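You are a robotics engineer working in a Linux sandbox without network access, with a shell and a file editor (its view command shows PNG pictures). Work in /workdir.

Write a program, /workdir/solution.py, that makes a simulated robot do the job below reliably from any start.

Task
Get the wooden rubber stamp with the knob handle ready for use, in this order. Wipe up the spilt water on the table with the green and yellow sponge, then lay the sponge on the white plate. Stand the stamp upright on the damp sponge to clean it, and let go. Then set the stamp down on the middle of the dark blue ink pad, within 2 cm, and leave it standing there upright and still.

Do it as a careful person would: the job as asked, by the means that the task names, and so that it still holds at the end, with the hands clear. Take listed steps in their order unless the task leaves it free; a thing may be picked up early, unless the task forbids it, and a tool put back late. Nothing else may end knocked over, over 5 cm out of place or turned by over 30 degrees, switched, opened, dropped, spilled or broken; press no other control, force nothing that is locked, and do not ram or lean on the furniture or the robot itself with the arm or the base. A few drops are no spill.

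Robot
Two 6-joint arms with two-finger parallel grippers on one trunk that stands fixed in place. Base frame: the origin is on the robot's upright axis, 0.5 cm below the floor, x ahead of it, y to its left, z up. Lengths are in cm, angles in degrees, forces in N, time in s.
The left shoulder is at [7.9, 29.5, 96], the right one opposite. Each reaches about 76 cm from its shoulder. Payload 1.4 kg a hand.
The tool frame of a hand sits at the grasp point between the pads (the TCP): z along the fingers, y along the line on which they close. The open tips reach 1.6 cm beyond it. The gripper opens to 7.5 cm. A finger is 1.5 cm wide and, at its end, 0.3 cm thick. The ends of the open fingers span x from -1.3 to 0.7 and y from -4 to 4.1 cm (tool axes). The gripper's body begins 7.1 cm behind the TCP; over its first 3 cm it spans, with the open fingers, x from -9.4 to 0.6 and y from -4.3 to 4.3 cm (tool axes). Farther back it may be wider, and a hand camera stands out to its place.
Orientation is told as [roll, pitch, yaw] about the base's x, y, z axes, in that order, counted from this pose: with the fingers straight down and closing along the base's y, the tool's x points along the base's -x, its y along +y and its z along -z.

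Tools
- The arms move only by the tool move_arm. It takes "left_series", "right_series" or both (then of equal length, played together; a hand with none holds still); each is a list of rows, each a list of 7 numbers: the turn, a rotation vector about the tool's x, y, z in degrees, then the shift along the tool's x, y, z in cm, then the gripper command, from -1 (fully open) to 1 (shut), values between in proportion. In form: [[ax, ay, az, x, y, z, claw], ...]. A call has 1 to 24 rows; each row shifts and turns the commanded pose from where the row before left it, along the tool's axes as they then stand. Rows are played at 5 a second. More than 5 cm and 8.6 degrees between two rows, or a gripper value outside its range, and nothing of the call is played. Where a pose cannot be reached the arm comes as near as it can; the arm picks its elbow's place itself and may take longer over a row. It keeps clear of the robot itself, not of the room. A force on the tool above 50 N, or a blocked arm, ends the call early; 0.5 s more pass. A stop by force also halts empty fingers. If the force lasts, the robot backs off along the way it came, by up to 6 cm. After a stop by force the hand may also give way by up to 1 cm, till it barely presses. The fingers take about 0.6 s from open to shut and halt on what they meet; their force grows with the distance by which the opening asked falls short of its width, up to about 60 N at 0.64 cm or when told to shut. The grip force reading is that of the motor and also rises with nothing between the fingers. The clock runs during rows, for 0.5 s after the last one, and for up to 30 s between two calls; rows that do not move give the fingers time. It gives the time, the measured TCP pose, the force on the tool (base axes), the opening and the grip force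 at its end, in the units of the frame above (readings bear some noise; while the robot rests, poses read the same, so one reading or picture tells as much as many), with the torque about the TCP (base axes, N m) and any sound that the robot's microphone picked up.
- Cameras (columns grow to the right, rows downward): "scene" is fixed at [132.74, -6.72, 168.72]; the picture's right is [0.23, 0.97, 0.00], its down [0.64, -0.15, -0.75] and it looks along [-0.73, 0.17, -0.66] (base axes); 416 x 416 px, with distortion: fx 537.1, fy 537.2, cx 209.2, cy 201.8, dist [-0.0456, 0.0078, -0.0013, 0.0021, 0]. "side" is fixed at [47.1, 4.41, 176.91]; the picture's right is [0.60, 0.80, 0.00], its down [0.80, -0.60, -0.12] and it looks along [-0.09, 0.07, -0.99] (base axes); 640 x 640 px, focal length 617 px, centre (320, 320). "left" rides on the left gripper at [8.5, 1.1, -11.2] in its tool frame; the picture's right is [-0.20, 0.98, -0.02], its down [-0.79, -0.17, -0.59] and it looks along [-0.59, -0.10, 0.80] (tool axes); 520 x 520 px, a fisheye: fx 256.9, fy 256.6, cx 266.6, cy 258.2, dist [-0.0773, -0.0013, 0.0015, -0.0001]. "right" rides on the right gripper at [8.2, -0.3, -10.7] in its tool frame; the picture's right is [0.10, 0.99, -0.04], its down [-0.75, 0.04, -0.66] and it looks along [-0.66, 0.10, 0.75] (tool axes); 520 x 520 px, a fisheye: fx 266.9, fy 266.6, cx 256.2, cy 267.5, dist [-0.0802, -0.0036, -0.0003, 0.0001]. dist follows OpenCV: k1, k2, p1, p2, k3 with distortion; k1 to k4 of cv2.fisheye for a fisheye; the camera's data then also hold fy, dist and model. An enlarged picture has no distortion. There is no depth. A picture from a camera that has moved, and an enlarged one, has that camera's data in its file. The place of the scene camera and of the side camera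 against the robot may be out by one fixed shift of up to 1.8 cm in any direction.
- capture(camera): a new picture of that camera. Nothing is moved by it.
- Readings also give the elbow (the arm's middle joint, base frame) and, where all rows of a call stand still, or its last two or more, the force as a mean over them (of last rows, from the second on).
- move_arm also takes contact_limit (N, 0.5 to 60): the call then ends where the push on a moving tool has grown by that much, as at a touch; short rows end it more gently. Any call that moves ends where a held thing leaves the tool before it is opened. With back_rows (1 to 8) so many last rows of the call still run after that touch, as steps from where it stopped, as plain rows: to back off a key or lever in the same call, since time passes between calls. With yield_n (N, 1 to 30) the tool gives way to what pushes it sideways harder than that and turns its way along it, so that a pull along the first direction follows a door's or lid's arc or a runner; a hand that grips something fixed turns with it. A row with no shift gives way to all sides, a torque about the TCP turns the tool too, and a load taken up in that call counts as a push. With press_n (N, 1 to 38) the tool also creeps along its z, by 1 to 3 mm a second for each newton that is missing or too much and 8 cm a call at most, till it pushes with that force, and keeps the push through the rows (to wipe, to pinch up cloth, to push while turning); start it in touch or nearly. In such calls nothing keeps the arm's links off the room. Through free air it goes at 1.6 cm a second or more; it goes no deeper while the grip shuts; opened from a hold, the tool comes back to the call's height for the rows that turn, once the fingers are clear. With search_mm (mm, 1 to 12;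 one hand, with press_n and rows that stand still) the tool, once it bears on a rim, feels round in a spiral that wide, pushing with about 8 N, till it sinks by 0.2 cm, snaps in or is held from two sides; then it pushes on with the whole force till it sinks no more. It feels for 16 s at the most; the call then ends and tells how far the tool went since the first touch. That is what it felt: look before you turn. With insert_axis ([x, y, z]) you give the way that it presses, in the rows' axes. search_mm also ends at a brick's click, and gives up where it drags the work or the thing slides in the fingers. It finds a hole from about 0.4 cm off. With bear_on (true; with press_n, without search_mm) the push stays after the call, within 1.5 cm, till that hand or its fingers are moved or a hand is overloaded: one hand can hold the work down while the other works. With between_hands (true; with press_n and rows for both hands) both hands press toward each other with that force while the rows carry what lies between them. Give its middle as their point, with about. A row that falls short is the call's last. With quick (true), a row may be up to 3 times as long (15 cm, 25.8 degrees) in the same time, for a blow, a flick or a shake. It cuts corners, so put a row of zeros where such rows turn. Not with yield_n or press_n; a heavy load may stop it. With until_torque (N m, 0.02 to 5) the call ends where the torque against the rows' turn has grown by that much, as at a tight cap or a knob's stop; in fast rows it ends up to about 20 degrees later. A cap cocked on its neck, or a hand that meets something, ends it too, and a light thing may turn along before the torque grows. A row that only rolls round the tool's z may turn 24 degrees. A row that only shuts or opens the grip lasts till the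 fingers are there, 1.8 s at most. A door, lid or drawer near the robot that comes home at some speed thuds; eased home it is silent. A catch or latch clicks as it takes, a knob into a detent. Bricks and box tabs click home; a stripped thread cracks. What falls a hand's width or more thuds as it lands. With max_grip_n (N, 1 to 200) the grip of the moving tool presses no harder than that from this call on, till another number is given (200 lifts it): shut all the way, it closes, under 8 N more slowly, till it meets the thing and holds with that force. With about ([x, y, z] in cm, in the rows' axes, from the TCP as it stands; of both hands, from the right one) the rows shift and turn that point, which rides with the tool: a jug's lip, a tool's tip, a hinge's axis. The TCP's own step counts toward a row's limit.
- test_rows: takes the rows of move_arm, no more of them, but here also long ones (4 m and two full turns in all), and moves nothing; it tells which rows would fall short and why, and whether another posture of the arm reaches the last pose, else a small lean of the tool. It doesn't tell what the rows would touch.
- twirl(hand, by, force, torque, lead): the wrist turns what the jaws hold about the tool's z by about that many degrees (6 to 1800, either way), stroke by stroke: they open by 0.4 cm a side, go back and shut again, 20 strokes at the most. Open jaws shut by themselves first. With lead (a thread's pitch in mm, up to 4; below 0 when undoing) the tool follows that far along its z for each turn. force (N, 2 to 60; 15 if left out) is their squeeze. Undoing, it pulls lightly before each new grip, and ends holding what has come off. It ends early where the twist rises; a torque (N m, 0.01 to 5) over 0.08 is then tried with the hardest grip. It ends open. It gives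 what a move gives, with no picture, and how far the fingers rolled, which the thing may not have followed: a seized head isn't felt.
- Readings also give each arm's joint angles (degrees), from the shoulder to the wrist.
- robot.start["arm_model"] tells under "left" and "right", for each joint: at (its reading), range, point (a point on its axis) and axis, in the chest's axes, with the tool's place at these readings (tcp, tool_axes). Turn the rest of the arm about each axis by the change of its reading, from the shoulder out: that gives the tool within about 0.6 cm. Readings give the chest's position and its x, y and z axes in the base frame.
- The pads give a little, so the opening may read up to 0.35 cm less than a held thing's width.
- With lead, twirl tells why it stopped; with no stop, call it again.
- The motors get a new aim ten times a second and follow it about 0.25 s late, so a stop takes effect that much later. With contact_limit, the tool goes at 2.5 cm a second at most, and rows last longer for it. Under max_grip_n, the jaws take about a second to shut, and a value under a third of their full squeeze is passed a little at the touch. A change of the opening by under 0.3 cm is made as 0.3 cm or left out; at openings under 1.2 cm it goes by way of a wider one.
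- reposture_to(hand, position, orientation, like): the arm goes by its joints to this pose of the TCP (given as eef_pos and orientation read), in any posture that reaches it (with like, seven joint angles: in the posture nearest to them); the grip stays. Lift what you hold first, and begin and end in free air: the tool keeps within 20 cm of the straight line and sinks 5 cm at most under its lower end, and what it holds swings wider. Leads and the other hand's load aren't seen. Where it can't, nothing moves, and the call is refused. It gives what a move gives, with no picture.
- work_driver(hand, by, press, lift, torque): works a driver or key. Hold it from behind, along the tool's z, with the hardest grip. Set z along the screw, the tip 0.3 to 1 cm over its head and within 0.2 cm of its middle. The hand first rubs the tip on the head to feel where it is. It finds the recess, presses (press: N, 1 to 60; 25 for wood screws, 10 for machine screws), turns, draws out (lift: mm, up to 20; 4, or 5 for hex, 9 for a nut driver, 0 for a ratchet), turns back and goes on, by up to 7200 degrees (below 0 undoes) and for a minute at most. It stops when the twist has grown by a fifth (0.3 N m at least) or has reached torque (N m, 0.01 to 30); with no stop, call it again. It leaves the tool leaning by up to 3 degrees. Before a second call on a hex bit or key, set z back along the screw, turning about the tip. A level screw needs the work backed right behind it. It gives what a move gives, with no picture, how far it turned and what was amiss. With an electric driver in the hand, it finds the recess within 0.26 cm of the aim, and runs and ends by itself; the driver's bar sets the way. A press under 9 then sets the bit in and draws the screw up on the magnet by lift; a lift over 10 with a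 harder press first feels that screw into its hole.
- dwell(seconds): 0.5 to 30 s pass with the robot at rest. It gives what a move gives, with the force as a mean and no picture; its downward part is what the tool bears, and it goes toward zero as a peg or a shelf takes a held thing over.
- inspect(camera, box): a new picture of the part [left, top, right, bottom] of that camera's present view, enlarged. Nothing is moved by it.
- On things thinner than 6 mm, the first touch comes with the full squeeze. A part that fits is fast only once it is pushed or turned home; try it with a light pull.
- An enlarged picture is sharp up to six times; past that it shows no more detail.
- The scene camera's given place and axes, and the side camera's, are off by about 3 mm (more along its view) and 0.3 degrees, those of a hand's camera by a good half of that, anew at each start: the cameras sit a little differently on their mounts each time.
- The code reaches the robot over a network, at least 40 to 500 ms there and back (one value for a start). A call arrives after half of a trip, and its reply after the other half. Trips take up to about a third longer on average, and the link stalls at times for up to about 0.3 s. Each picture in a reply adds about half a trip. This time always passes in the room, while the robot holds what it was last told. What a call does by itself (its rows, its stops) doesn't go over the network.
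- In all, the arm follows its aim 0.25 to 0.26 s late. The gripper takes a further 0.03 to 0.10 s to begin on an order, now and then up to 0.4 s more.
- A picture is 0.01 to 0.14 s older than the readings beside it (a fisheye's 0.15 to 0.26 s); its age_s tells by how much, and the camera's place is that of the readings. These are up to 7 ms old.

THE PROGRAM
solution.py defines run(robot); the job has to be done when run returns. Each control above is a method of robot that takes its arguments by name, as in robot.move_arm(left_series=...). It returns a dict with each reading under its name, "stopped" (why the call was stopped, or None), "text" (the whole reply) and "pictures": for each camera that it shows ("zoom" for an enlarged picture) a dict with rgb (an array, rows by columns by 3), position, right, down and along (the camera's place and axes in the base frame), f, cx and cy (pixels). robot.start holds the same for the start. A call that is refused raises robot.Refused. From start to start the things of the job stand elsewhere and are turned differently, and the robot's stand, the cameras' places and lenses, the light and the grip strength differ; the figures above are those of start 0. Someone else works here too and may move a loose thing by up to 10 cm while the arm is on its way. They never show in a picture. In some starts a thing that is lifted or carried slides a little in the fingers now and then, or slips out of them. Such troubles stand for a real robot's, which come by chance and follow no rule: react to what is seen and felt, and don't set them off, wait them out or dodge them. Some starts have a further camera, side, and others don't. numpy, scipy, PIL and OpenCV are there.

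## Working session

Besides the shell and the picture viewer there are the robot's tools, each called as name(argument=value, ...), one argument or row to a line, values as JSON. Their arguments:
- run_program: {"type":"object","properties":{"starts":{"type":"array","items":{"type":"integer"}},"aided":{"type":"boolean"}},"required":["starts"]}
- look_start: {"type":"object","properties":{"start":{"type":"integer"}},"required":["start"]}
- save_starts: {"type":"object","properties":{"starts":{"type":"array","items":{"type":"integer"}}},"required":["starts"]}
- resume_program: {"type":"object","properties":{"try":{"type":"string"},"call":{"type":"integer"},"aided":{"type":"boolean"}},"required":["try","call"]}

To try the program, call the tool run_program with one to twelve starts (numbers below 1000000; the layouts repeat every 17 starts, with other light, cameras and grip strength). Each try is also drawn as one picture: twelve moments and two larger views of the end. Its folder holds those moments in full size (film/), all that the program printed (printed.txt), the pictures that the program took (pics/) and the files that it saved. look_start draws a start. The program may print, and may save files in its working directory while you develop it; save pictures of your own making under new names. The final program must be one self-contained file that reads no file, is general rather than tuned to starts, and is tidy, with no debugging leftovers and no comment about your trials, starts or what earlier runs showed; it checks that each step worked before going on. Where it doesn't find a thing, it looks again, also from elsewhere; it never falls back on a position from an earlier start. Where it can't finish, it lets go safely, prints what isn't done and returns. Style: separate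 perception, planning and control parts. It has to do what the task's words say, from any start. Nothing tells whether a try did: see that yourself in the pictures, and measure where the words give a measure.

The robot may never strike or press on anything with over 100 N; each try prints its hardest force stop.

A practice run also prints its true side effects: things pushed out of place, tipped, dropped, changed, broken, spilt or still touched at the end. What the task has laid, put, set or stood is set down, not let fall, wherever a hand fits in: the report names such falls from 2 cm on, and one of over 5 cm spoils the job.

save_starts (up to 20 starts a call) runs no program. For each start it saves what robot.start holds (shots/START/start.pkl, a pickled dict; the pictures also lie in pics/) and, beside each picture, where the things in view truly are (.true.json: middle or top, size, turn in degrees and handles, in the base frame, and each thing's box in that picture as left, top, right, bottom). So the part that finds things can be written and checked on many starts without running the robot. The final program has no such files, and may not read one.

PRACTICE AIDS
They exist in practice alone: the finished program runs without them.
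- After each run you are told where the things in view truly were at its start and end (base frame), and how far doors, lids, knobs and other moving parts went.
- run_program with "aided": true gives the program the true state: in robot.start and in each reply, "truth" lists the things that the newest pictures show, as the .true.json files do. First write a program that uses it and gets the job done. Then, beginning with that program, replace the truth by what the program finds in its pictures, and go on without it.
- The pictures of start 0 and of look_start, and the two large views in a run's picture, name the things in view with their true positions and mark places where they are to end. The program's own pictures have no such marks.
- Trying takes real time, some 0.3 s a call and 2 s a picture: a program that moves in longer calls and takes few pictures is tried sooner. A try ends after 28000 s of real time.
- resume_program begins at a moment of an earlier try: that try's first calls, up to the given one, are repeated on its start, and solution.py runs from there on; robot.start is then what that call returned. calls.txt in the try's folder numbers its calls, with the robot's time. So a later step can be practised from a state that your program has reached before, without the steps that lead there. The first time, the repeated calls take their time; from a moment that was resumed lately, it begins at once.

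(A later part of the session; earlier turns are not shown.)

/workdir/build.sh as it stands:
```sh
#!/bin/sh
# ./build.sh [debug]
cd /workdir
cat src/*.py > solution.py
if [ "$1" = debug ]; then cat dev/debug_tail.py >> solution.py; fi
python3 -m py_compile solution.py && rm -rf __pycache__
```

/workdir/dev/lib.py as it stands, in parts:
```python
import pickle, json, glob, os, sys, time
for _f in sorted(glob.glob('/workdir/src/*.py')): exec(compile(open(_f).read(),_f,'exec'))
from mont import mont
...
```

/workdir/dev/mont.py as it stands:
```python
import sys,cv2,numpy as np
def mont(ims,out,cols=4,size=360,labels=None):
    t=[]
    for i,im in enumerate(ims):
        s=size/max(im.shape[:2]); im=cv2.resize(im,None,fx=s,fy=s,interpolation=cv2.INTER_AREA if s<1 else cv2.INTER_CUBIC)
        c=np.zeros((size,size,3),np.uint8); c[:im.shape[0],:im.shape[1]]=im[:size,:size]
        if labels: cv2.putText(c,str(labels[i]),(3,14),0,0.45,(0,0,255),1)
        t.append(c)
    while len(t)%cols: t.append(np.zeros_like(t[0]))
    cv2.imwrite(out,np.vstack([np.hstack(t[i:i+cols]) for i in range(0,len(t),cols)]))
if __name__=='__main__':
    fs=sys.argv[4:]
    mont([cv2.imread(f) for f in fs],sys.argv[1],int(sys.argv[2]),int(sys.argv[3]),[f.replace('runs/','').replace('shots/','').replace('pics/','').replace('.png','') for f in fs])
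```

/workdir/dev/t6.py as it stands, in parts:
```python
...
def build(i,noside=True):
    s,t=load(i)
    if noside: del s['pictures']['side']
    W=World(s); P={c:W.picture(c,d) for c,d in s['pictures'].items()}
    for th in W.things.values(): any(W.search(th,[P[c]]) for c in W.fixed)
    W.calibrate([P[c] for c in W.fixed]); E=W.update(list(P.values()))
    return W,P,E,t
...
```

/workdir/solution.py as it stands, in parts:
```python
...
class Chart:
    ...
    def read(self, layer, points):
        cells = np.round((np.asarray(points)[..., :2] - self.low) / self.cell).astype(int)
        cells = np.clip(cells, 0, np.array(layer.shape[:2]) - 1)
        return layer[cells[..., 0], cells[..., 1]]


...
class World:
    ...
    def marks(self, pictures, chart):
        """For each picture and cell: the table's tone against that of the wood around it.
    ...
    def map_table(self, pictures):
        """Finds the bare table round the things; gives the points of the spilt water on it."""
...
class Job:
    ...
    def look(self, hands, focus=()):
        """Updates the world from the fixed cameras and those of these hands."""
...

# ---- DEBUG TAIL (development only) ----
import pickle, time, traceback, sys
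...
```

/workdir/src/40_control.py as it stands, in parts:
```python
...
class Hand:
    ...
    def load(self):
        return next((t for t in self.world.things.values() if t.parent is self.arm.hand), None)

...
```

```bash
cd /workdir; sed -n 3,85p runs/007_start3/printed.txt | cut -c1-170
```

```text
offset [-0.44 -0.91 -0.59] table 76.40011471178468 [76.4, 77.8] [np.float64(1.009), np.float64(0.997), np.float64(0.999), np.float64(0.988)]
   look 14: pla 0.92 [ 0.  -0.1  0. ] z0.0 tilt 0/0 | pad 0.91 [ 0.  0. -0.] z0.0 tilt 0/0 | spo 0.92 [-0. -0. -0.] z0.0 tilt 0/ | sta 0.94 [-0.1  0.1  0. ] z0.0 tilt 0/0
15 t16 r wipe>pick>travel n16 p[36.33  2.51 85.84] e[-0.13 -0.19  0.29] F[0.4, 0.3, 1.0] o7.5 g0.1 
   look 20: pla 0.96 | pad 0.85 | spo 0.91 | sta 0.92 cpu 0.7
21 t21 r wipe>pick>move n7 p[37.42  2.32 81.23] e[0.12 0.22 0.58] F[-1.1, 0.7, 2.1] o7.5 g0.2 
   look 26: pla 0.89 | pad 0.86 | spo 0.92 | sta 0.90 cpu 0.6
27 t25 r wipe>pick>creep n2 p[37.51  2.14 80.54] e[0.12 0.22 0.67] F[0.0, -0.5, 1.3] o7.5 g0.0 
28 t26 r wipe>pick>creep n2 p[37.57  1.93 79.57] e[0.1  0.15 0.49] F[0.2, 1.1, 1.5] o7.5 g0.1 
29 t27 r wipe>pick>creep n2 p[37.4   1.69 78.89] e[-0.17 -0.06  0.22] F[-3.0, -3.3, 0.0] o7.5 g0.1 
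30 t28 r wipe>pick>creep n2 p[37.76  1.93 79.1 ] e[-0.09 -0.01  0.2 ] F[-2.9, -3.2, 0.3] o7.5 g0.0 
31 t30 r wipe>pick>grip n3 p[37.78  2.   79.11] e[-0.07  0.06  0.21] F[-2.28, -2.04, 0.98] o5.08 g5.0 
32 t31 r wipe>pick>move n5 p[37.36  1.69 80.78] e[-0.37 -0.32 -0.83] F[0.0, 1.3, -2.9] o5.08 g4.7 
   look 37: pla 0.90 | pad 0.85 | spo* 0.74 [-0.   0.1 -0.1] z1.3 tilt 1/ | sta 0.89 cpu 0.8
38 t40 r wipe>travel n24 p[27.86 20.09 82.76] e[ 0.07 -0.26  0.38] F[-2.7, -8.0, -1.0] o5.08 g4.8 
   look 43: pla 0.96 | pad 0.93 | spo* 0.80 [-0.  -0.1 -0.1] z2.6 tilt 3/ | sta 0.95 cpu 0.6
44 t44 r wipe>move n4 p[27.51 21.07 81.29] e[-0.07 -0.04  0.53] F[-3.3, -7.8, 0.7] o5.08 g4.7 
45 t45 r wipe>creep n2 p[27.58 21.25 80.69] e[-0.04  0.14  0.73] F[-1.6, -2.2, 1.1] o5.08 g4.4 
46 t46 r wipe>creep n2 p[27.59 21.21 79.97] e[-0.04  0.22  0.8 ] F[-4.9, -7.4, 1.6] o5.08 g5.1 
47 t48 r wipe>creep n2 p[27.64 21.23 79.94] e[0.01 0.32 0.99] F[1.0, 4.2, 3.1] o5.08 g4.5 
48 t49 r wipe>creep n2 p[27.64 21.22 79.82] e[0.01 0.48 1.12] F[-3.1, -5.3, 2.4] o5.08 g4.4 
49 t52 r wipe>move n11 p[36.22 19.75 80.16] e[-0.13  0.22  0.41] F[-7.9, -10.4, 0.9] o5.08 g4.8 
   look 54: pla 0.96 | pad 0.92 | spo* 0.71 [ 0.  -0.1 -0.2] z0.1 tilt 0/ | sta 0.94 cpu 0.7
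55 t57 r wipe>move n11 p[28.75 21.18 79.88] e[0.98 0.22 0.22] F[5.6, 6.5, 0.7] o5.08 g5.2 
   look 60: pla 0.96 | pad 0.93 | spo* 0.78 [-0.1 -0.  -0.1] z-0.2 tilt 2/ | sta 0.95 cpu 0.6
61 t62 r wipe>move n10 p[36.24 19.81 80.37] e[-0.11  0.16  0.51] F[-5.6, -7.5, 0.9] o5.08 g5.1 
   look 66: pla 0.96 | pad 0.92 | spo* 0.72 [ 0.  -0.1 -0.1] z0.2 tilt 1/ | sta 0.93 cpu 0.8
67 t68 r wipe>move n11 p[28.69 21.31 79.84] e[0.95 0.31 0.15] F[-1.0, -6.4, 1.2] o5.08 g4.6 
   look 72: pla 0.96 | pad 0.92 | spo* 0.78 [-0.1 -0.1 -0.1] z-0.3 tilt 2/ | sta 0.94 cpu 0.6
73 t72 r wipe>move n5 p[28.55 20.86 80.94] e[-0.13 -0.44 -1.4 ] F[0.6, 0.7, -3.1] o5.08 g4.4 
   look 78: pla 0.96 | pad 0.93 | spo* 0.78 [-0.1 -0.1 -0.2] z0.5 tilt 1/ | sta 0.94 cpu 0.6
79 t81 r set_down>travel n24 p[56.02 -7.66 83.69] e[-0.27  0.04 -0.84] F[1.7, 0.7, -1.9] o5.08 g5.2 
80 t82 r set_down>travel n4 p[ 58.   -12.    83.46] e[-0.1   0.13  0.08] F[-0.6, -0.2, 0.7] o5.08 g4.9 
   look 85: pla 0.79 | pad 0.83 | spo* 0.77 [-0.  -0.1 -0. ] z3.6 tilt 3/ | sta 0.91 cpu 0.7
86 t86 r set_down>move n5 p[ 58.07 -12.74  81.68] e[-0.04  0.26  0.64] F[-2.3, -0.5, 0.3] o5.08 g5.2 
87 t88 r set_down>creep n2 p[ 58.12 -12.88  80.98] e[-0.04  0.28  0.73] F[-0.9, 0.4, 0.9] o5.08 g5.0 
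88 t89 r set_down>creep n2 p[ 58.15 -13.    80.19] e[0.02 0.26 0.74] F[-1.2, -0.1, 0.6] o5.08 g4.5 
89 t90 r set_down>creep n2 p[ 58.25 -13.05  80.1 ] e[0.17 0.26 0.86] F[-0.8, -0.8, 1.9] o5.08 g4.5 
   look 94: pla 0.76 | pad 0.84 | spo* 0.73 [-0. -0. -0.] z0.5 tilt 1/ | sta 0.91 cpu 0.6
95 t94 r set_down>grip n3 p[ 58.25 -13.16  80.11] e[0.17 0.15 0.87] F[-1.18, 0.36, 1.63] o7.5 g0.0 
96 t96 r set_down>move n8 p[ 56.81 -13.33  85.85] e[-0.2   0.02 -1.13] F[0.9, 0.4, -3.0] o7.5 g0.1 
   look 101: pla 0.83 | pad 0.95 | spo 0.90 | sta 0.92 cpu 0.6
102 t103 r set_down>park>travel n16 p[ 26.81 -29.92 101.55] e[0.23 0.12 0.19] F[2.2, 1.0, 1.6] o7.5 g0.0 
   look 107: pla 0.74 | pad 0.92 | spo 0.90 | sta 0.95 cpu 0.7
108 t109 l pick>travel n12 p[47.13 28.75 89.1 ] e[0.08 0.08 0.27] F[-2.6, -0.8, 1.5] o7.5 g0.0 
   look 113: pla 0.85 | pad 0.81 | spo 0.74 | sta 0.90 cpu 0.6
114 t114 l pick>move n7 p[48.81 28.74 84.09] e[-0.23 -0.03  0.  ] F[-4.3, -0.9, 3.8] o7.5 g0.0 
   look 119: pla 0.81 | pad 0.80 | spo 0.72 | sta 0.96 cpu 1.0
120 t118 l pick>creep n2 p[49.12 28.64 83.34] e[-0.24 -0.17 -0.03] F[-2.6, -0.7, 2.3] o7.5 g0.0 
121 t119 l pick>creep n2 p[49.42 28.8  82.76] e[-0.21 -0.16  0.11] F[-2.9, -0.1, 2.8] o7.5 g0.0 
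122 t120 l pick>creep n2 p[49.49 28.82 82.57] e[-0.17 -0.15  0.15] F[-3.2, 0.4, 2.8] o7.5 g0.1 
123 t122 l pick>grip n3 p[49.6  28.85 82.65] e[-0.06 -0.12  0.23] F[-2.15, -0.36, 1.83] o2.82 g57.1 
124 t123 l pick>move n5 p[49.2  28.92 84.2 ] e[-0.39  0.06 -0.9 ] F[-1.4, -0.8, -3.3] o2.82 g57.4 
   look 129: pla 0.81 | pad 0.82 | spo 0.73 | sta* 0.94 [-0.   0.1 -0. ] z1.5 tilt 2/1 cpu 1.0
130 t132 l set_down>travel n24 p[56.79 -9.87 88.95] e[-0.01  0.59  0.28] F[-4.0, 4.5, 0.3] o2.82 g57.1 
131 t133 l set_down>travel n3 p[ 57.65 -13.56  89.15] e[0.2  0.35 0.34] F[-7.5, 6.9, 0.3] o2.82 g57.3 
   look 136: pla 0.72 | pad 0.88 | spo 0.85 | sta* 0.84 [ 0.1 -0.1  0. ] z6.0 tilt 1/1 cpu 0.6
137 t137 l set_down>move n4 p[ 57.26 -14.07  88.3 ] e[0.15 0.05 0.56] F[-0.6, 1.8, 1.6] o2.82 g56.8 
138 t138 l set_down>creep n2 p[ 57.13 -14.1   87.42] e[0.08 0.04 0.48] F[1.7, -1.5, 2.0] o2.82 g57.2 
139 t140 l set_down>creep n2 p[ 57.08 -14.08  86.89] e[0.02 0.06 0.65] F[-6.8, 5.9, 2.1] o2.82 g56.8 
140 t141 l set_down>creep n2 p[ 57.25 -14.19  86.89] e[ 0.14 -0.02  0.8 ] F[-6.2, 5.4, 1.3] o2.82 g57.1 
141 t142 l set_down>creep n2 p[ 57.31 -14.24  86.95] e[ 0.29 -0.16  1.  ] F[-5.3, 5.5, 1.0] o2.82 g56.7 
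142 t143 l set_down>creep n2 p[ 57.35 -14.19  86.93] e[ 0.47 -0.24  1.18] F[-1.6, 1.3, 0.3] o2.82 g56.5 
143 t144 l set_down>creep n2 p[ 57.33 -14.32  86.95] e[ 0.66 -0.49  1.43] F[8.3, -7.3, 0.5] o2.82 g56.4 
   look 148: pla 0.75 | pad 0.88 | spo 0.82 | sta* 0.88 [ 0.1 -0.2 -0. ] z3.7 tilt 1/1 cpu 0.6
149 t149 l set_down>grip n3 p[ 56.85 -13.81  85.78] e[0.18 0.02 0.26] F[2.66, -2.33, 0.31] o7.47 g0.2 
150 t151 l set_down>move n8 p[ 54.94 -12.21  91.55] e[ 0.12 -0.07 -0.73] F[9.7, -8.4, -0.7] o7.47 g0.1 
   look 155: pla 0.74 | pad 0.88 | spo 0.90 | sta 0.84 cpu 1.1
156 t159 l set_down>park>travel n21 p[ 25.69  29.94 100.65] e[-0.02 -0.24 -0.41] F[0.7, -1.6, -1.3] o7.47 g0.0 
   look 161: pla 0.67 | pad 0.92 | spo 0.84 | sta 0.83 cpu 1.0
162 t168 l pick>travel n21 p[ 55.61 -12.25  93.73] e[0.22 0.36 0.7 ] F[-6.6, 6.6, 0.2] o7.47 g0.1 
   look 167: pla 0.74 | pad 0.88 | spo 0.91 | sta 0.83 cpu 0.7
168 t173 l pick>move n8 p[ 57.3  -13.81  88.51] e[0.05 0.23 0.4 ] F[-5.9, 5.3, 0.5] o7.47 g0.1 
   look 173: pla 0.77 | pad 0.88 | spo 0.86 | sta 0.87 cpu 0.6
174 t176 l pick>creep n2 p[ 57.53 -13.91  87.75] e[0.09 0.37 0.38] F[-10.9, 9.4, 1.0] o7.47 g0.2 
175 t177 l pick>creep n2 p[ 57.65 -14.22  87.03] e[0.02 0.34 0.39] F[-6.9, 4.8, 0.2] o7.47 g0.1 
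176 t178 l pick>creep n2 p[ 57.92 -14.47  86.88] e[0.18 0.2  0.56] F[-6.3, 5.7, 2.1] o7.47 g0.0 
177 t180 l pick>creep n2 p[ 57.82 -14.55  86.78] e[ 0.25 -0.01  0.56] F[1.3, -0.9, 0.6] o7.47 g0.0 
178 t181 l pick>creep n2 p[ 57.7  -14.27  86.32] e[0.16 0.02 0.19] F[2.9, -2.0, 0.0] o7.47 g0.1 
179 t182 l pick>creep n2 p[ 57.7  -14.25  86.29] e[ 0.15  0.13 -0.18] F[-3.7, 2.9, -1.1] o7.47 g0.0 
180 t183 l pick>creep n2 p[ 57.74 -14.32  86.33] e[ 0.09  0.1  -0.52] F[-2.5, 1.6, 0.5] o7.47 g0.0 
181 t184 l pick>creep n2 p[ 57.8  -14.22  86.39] e[ 0.11  0.19 -0.79] F[2.1, -1.4, -2.0] o7.47 g0.0 
182 t187 l pick>grip n3 p[ 57.65 -14.14  86.27] e[-0.04  0.26 -0.91] F[-1.74, 1.6, 0.25] o2.76 g56.9 
183 t188 l pick>move n5 p[ 57.37 -13.86  86.75] e[-0.25  0.29 -2.01] F[4.4, -4.4, -3.2] o2.76 g57.2 
```

View /workdir/runs/007_start3/film.png

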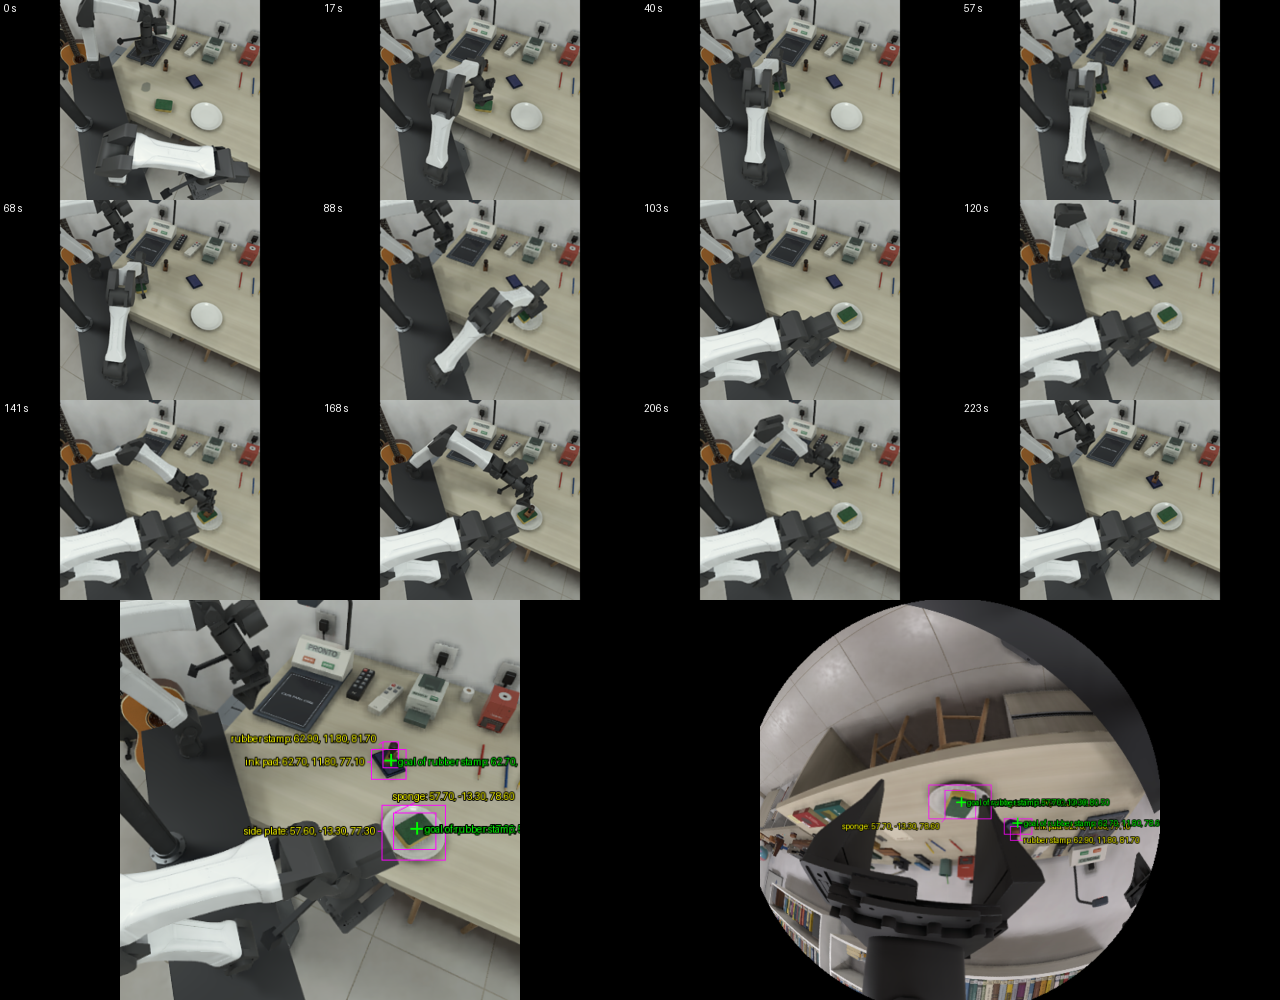

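```bash
cd /workdir
cd runs/007_start3/pics; python3 ../../../dev/mont.py /workdir/pics/m.png 5 380 040_*.png 042_*.png 051_*.png 053_*.png 059_*.png 065_*.png 054_*.png 060_*.png 082_*.png 083_*.png 119_*.png 129_*.png 126_*.png 145_*.png 148_*.png 152_*.png 154_*.png 173_*.png 204_*.png 217_*.png
```

```text
[ WARN:0@0.019] global loadsave.cpp:275 findDecoder imread_('042_*.png'): can't open/read file: check file path/integrity
[ WARN:0@0.019] global loadsave.cpp:275 findDecoder imread_('051_*.png'): can't open/read file: check file path/integrity
[ WARN:0@0.019] global loadsave.cpp:275 findDecoder imread_('053_*.png'): can't open/read file: check file path/integrity
[ WARN:0@0.048] global loadsave.cpp:275 findDecoder imread_('054_*.png'): can't open/read file: check file path/integrity
[ WARN:0@0.092] global loadsave.cpp:275 findDecoder imread_('145_*.png'): can't open/read file: check file path/integrity
[ WARN:0@0.097] global loadsave.cpp:275 findDecoder imread_('152_*.png'): can't open/read file: check file path/integrity
[ WARN:0@0.097] global loadsave.cpp:275 findDecoder imread_('154_*.png'): can't open/read file: check file path/integrity
[ WARN:0@0.117] global loadsave.cpp:275 findDecoder imread_('217_*.png'): can't open/read file: check file path/integrity
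Traceback (most recent call last):
  File "/workdir/runs/007_start3/pics/../../../dev/mont.py", line 13, in <module>
    mont([cv2.imread(f) for f in fs],sys.argv[1],int(sys.argv[2]),int(sys.argv[3]),[f.replace('runs/','').replace('shots/','').replace('pics/','').replace('.png','') for f in fs])
    ~~~~^^^^^^^^^^^^^^^^^^^^^^^^^^^^^^^^^^^^^^^^^^^^^^^^^^^^^^^^^^^^^^^^^^^^^^^^^^^^^^^^^^^^^^^^^^^^^^^^^^^^^^^^^^^^^^^^^^^^^^^^^^^^^^^^^^^^^^^^^^^^^^^^^^^^^^^^^^^^^^^^^^^^^^^^^^^
  File "/workdir/runs/007_start3/pics/../../../dev/mont.py", line 5, in mont
    s=size/max(im.shape[:2]); im=cv2.resize(im,None,fx=s,fy=s,interpolation=cv2.INTER_AREA if s<1 else cv2.INTER_CUBIC)
               ^^^^^^^^
AttributeError: 'NoneType' object has no attribute 'shape'
```

View /workdir/pics/m.png

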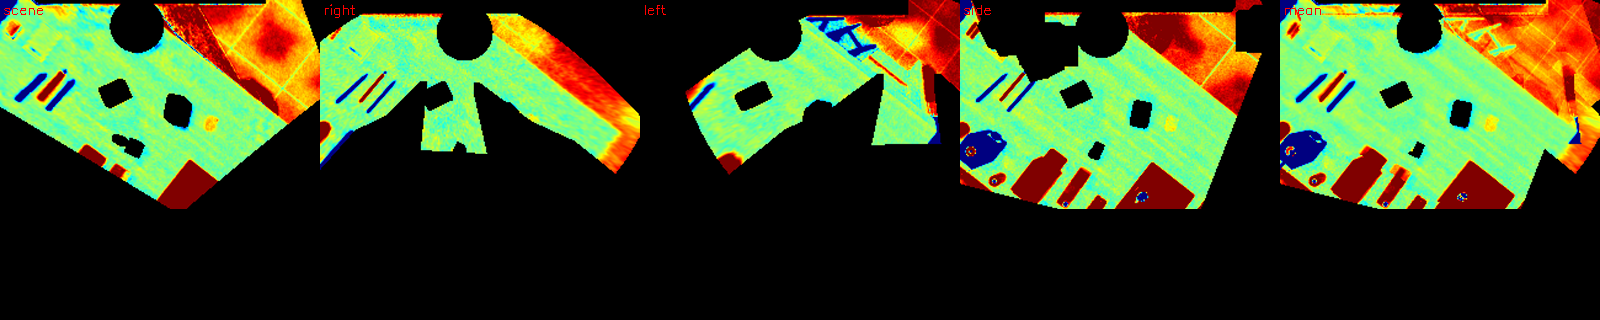

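```bash
cd /workdir/runs/007_start3; ls pics/*.png | sed 's/pics.//;s/.png//' | tr '\n' ' '; cat pics/004_*.json; du -sh .; sed -n 1,22p calls.txt | tr '\n' ';'
```

```text
000_left 000_right 000_scene 000_side 001_zoom 002_zoom 003_zoom 004_zoom 005_zoom 006_zoom 007_zoom 008_zoom 012_scene 013_side 014_left 015_right 018_scene 019_zoom 020_side 021_zoom 022_right 024_scene 025_zoom 026_side 027_zoom 028_right 036_scene 037_zoom 038_side 039_zoom 040_right 043_scene 044_zoom 045_side 046_zoom 047_right 056_scene 057_zoom 058_side 059_zoom 060_right 063_scene 064_zoom 065_side 066_zoom 067_right 069_scene 070_zoom 071_side 072_zoom 073_right 076_scene 077_zoom 078_side 079_zoom 080_right 082_scene 083_zoom 084_side 085_zoom 086_right 090_scene 091_zoom 092_side 093_zoom 094_right 100_scene 101_zoom 102_side 103_zoom 104_right 108_scene 109_zoom 110_side 111_zoom 112_right 115_scene 116_zoom 117_side 118_zoom 119_right 122_scene 123_zoom 124_side 125_zoom 126_left 128_scene 129_zoom 130_side 131_zoom 132_left 139_scene 140_zoom 141_side 142_zoom 143_left 147_scene 148_zoom 149_side 150_zoom 151_left 160_scene 161_zoom 162_side 163_zoom 164_left 167_scene 168_zoom 169_side 170_zoom 171_left 173_scene 174_zoom 175_side 176_zoom 177_left 179_scene 180_zoom 181_side 182_zoom 183_left 185_scene 186_zoom 187_side 188_zoom 189_left 201_scene 202_zoom 203_side 204_zoom 205_left 207_scene 208_zoom 209_side 210_zoom 211_left 221_scene 222_zoom 223_side 224_zoom 225_left 228_scene 229_zoom 230_side 231_zoom 232_left 234_scene 235_zoom 236_side 237_zoom 238_left {"position": [17.01, -47.37, 160.78], "right": [0.9394, -0.3428, 0.0], "down": [-0.2889, -0.7915, -0.5386], "along": [0.1846, 0.506, -0.8426], "f": 2225.6, "cx": 128.2, "cy": 664.5, "age_s": 0.052}52M	.
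1 0.7 s inspect;2 1.0 s inspect;3 1.4 s inspect;4 1.8 s inspect;5 2.2 s inspect;6 2.5 s inspect;7 2.9 s inspect;8 3.3 s inspect;9 6.5 s move_arm;10 8.8 s move_arm;11 9.1 s capture;12 9.5 s capture;13 9.8 s capture;14 10.2 s capture;15 16.3 s move_arm;16 16.6 s capture;17 17.0 s inspect;18 17.3 s capture;19 17.7 s inspect;20 18.1 s capture;21 21.0 s move_arm;22 21.2 s capture;
```

```bash
cd /workdir && cat > dev/rl.py <<'E'
"""run log helpers: python3 dev/rl.py RUN cols size call call ... -> pics/m.png"""
import pickle,glob,sys,cv2,os
def rundir(r): return glob.glob(f'/workdir/runs/{int(r):03d}_*')[0]
def readlog(r,rgb=True):
    d=rundir(r); L=pickle.load(open(d+'/log.pkl','rb'))
    files=sorted((f for f in glob.glob(d+'/pics/*.png') if not os.path.basename(f).startswith('000_')),key=lambda f:int(os.path.basename(f).split('_')[0]))
    for k,(n,kw,rep) in enumerate(L):
        for c,p in rep['pictures'].items():
            p['file']=f'{d}/pics/000_{c}.png' if k==0 else files.pop(0)
            assert p['file'].endswith(c+'.png')
            if rgb: p['rgb']=cv2.imread(p['file'])[:,:,::-1].copy()
    return L
if __name__=='__main__':
    from mont import mont
    L=readlog(sys.argv[1],False); ims=[];lab=[]
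    for a in sys.argv[4:]:
        for k in (range(int(a.split('-')[0]),int(a.split('-')[1])+1) if '-' in a else [int(a)]):
            for c,p in L[k][2]['pictures'].items(): ims.append(cv2.imread(p['file'])); lab.append(f'{k} {c}')
    mont(ims,'/workdir/pics/m.png',int(sys.argv[2]),int(sys.argv[3]),lab); print(len(ims),ims[0].shape)
E
python3 dev/rl.py 7 5 330 40 42 53 59 65 43 54 60 66 82 119 129 126 145 148
```

```text
15 (416, 416, 3)
```

View /workdir/pics/m.png

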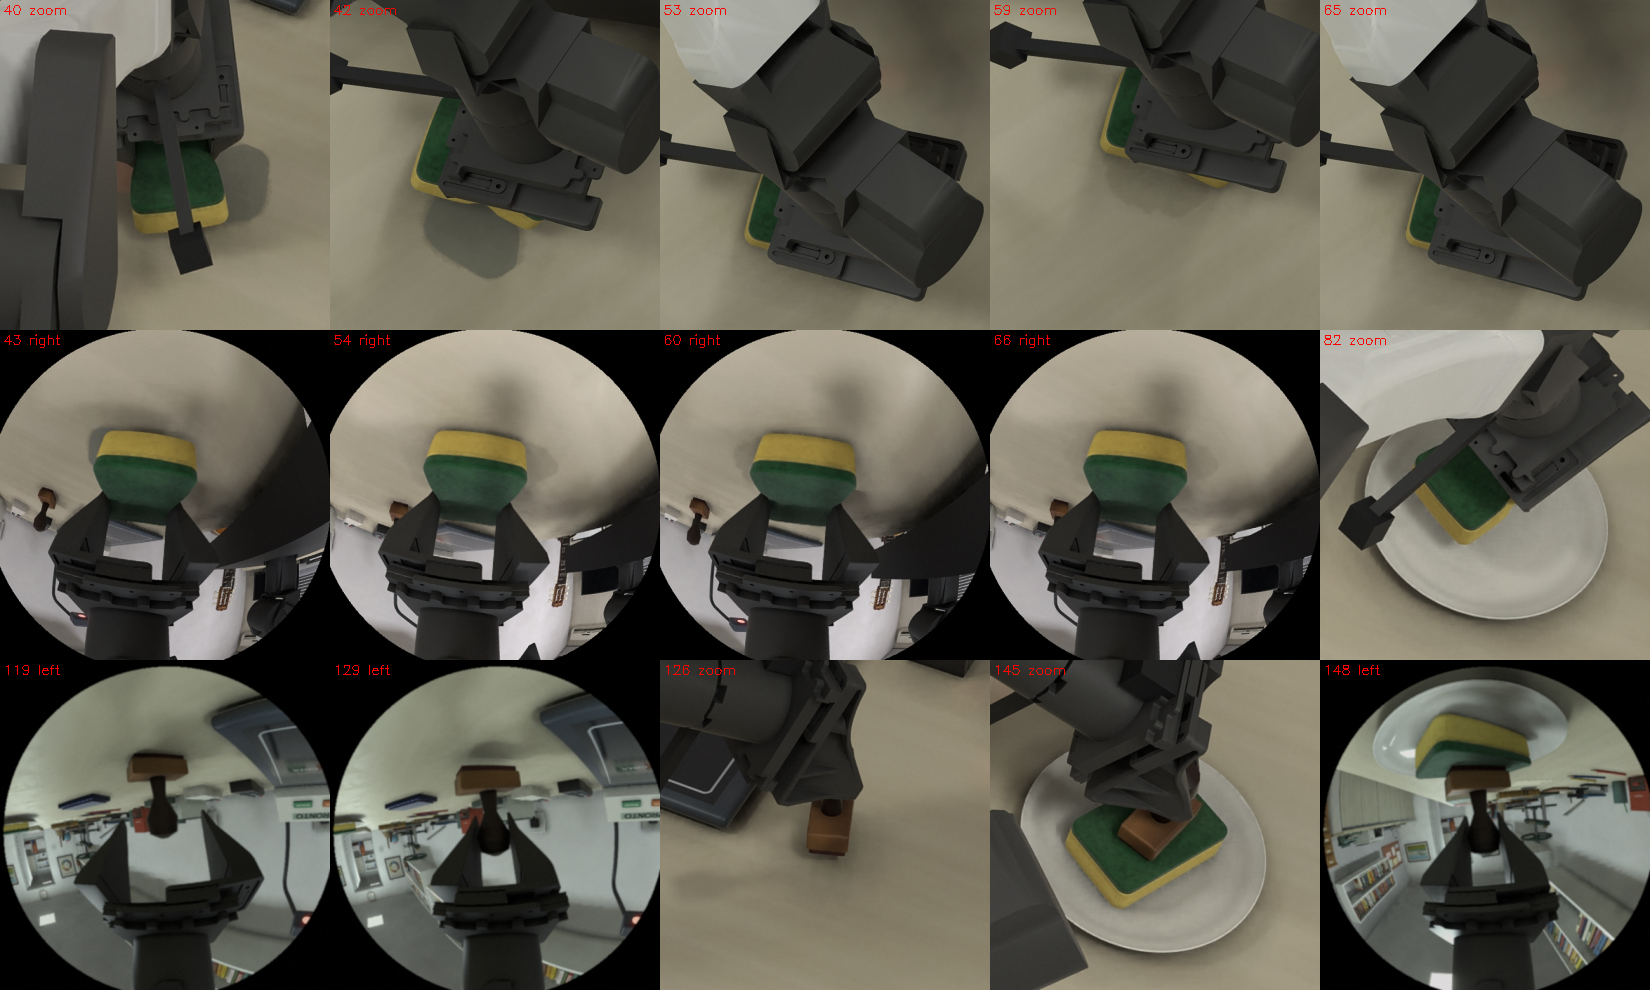

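```bash
cd /workdir/dev && cat > replay.py <<'E'
"""Replays a run's log through the run's own solution.py (or current src with --new), calling hook(job,pictures,callno) after each look."""
import sys,numpy as np,cv2,glob
from rl import *
from mont import mont
class Done(Exception): pass
class Replay:
    class Refused(Exception): pass
    def __init__(s,L,upto=None): s.L=L; s.k=0; s.start=L[0][2]; s.upto=upto or len(L)-1
    def __getattr__(s,name):
        def call(**kw):
            if s.k>=s.upto: raise Done
            s.k+=1; n,k,rep=s.L[s.k]
            if n!=name or k.get('camera')!=kw.get('camera') or set(k)!=set(kw): print('DIVERGED at',s.k,n,name); raise Done
            return rep
        return call
def replay(r,hook,upto=None,new=False):
    src=''.join(open(f).read() for f in sorted(glob.glob('/workdir/src/*.py'))) if new else open(rundir(r)+'/solution.py').read().split('# ---- DEBUG TAIL')[0]
    G={}; exec(compile(src,'sol','exec'),G); R=Replay(readlog(r),upto); look=G['Job'].look
    def spy(self,*a,**k):
        out=look(self,*a,**k); hook(G,self,out,R.k); return out
    G['Job'].look=spy
    try: G['run'](R)
    except Done: pass
E
cat > t10.py <<'E'
from replay import *
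np.set_printoptions(precision=3,suppress=True,linewidth=170)
ims=[];lab=[]
def hook(G,job,pics,k):
    W=job.world; w=job.water if len(job.water) else W.map_table(pics)
    c=w.mean(0); ch=G['Chart'](c-12,c+12,0.25); L=W.marks(pics,ch); m=L.mean(0)
    v=ch.read(m,w); print(k,'shown %.2f'%(1-np.ma.getmaskarray(v).mean()),np.ma.median(v,0),'tint',np.percentile(G['tint'](v).filled(0),[50,90,98]))
    if k in (14,26,60,72,85,107,161,220):
        for a in (G['tint'](m)*900,-m[...,0]*400):
            im=cv2.applyColorMap(np.clip(128+a.filled(0),0,255).astype(np.uint8),cv2.COLORMAP_JET); im[np.ma.getmaskarray(a)]=0; ims.append(im); lab.append(k)
replay(7,hook)
mont(ims[::2]+ims[1::2],'/workdir/pics/m.png',8,200,lab[::2]*2)
E
python3 t10.py
```

```text
14 shown 1.00 [-0.27694763243198395 -0.03331258334219456 0.040998466312885284] tint [0.075 0.084 0.087]
20 shown 0.86 [-0.2647892236709595 -0.03341521695256233 0.06014954671263695] tint [0.092 0.102 0.106]
26 shown 0.84 [-0.2959345728158951 -0.030749540776014328 0.06049629487097263] tint [0.089 0.104 0.107]
37 shown 0.91 [-0.2999517619609833 -0.032754480838775635 0.059807948768138885] tint [0.093 0.105 0.11 ]
43 shown 0.60 [-0.34096816182136536 -0.033194400370121 0.050901513546705246] tint [0.071 0.088 0.092]
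54 shown 0.16 [-0.11987366154789925 0.00047692279622424394 -0.00577137153595686] tint [0. 0. 0.]
60 shown 0.32 [-0.18149425834417343 -0.0011655274429358542 -0.0012944953632541] tint [0.    0.001 0.004]
66 shown 0.16 [-0.09708905220031738 0.002038906211964786 -0.008173790760338306] tint [0. 0. 0.]
72 shown 0.35 [-0.1594814956188202 -0.0008750659180805087 -0.002784206997603178] tint [0.    0.002 0.004]
78 shown 0.42 [-0.13447703421115875 0.0001269454078283161 -0.004802325647324324] tint [0.    0.    0.001]
85 shown 1.00 [-0.03689419478178024 -0.0003077227156609297 -0.002123150392435491] tint [-0.002  0.003  0.005]
94 shown 1.00 [-0.00876944838091731 0.00019278988474979997 0.000510860700160265] tint [-0.     0.006  0.008]
101 shown 1.00 [-0.007143042050302029 -6.400019628927112e-05 0.0013029947294853628] tint [0.    0.006 0.008]
107 shown 1.00 [-0.005436547100543976 -0.0006612292102848489 0.0007675560967375834] tint [0.002 0.008 0.01 ]
113 shown 1.00 [0.011230344884097576 -0.00046522467164322734 0.004652184899896383] tint [0.005 0.01  0.012]
119 shown 1.00 [0.018583239056169987 -0.00019706145394593477 0.004776221700012684] tint [0.004 0.01  0.014]
129 shown 1.00 [0.01810934146245321 -0.0006498884758912027 0.005295639159157872] tint [0.005 0.01  0.012]
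136 shown 1.00 [-0.010900665074586868 -0.0012888781493529677 0.0020416431361809373] tint [0.003 0.009 0.011]
148 shown 1.00 [-0.029926318675279617 0.0008805939287412912 -0.0005903128767386079] tint [-0.001  0.004  0.006]
155 shown 1.00 [-0.0318065769970417 0.0014270560932345688 -0.00024465384194627404] tint [-0.002  0.003  0.007]
161 shown 1.00 [-0.0057740307723482456 -0.0007866904294739168 0.0017739724523077407] tint [0.002 0.007 0.009]
167 shown 1.00 [-0.016986495815217495 0.00011726163211278617 0.00018394796643406153] tint [0.    0.006 0.009]
173 shown 1.00 [-0.012049142271280289 -0.00047763067414052784 0.0019338405109010637] tint [0.002 0.006 0.008]
188 shown 1.00 [-0.010326109826564789 -0.0005719067994505167 0.0006013039383105934] tint [0.002 0.008 0.009]
194 shown 1.00 [-0.004496399313211441 -1.8222519429400563e-05 0.0012328156735748053] tint [0.001 0.006 0.009]
207 shown 1.00 [-0.00022240076214075089 -0.0002721101773204282 0.0016239689430221915] tint [0.001 0.006 0.011]
214 shown 1.00 [0.00310605694539845 0.0002185031189583242 0.0016713537625037134] tint [0.002 0.006 0.008]
220 shown 1.00 [-0.006951450680692991 -0.0005337616506343086 0.0008350072894245386] tint [0.001 0.007 0.01 ]
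```

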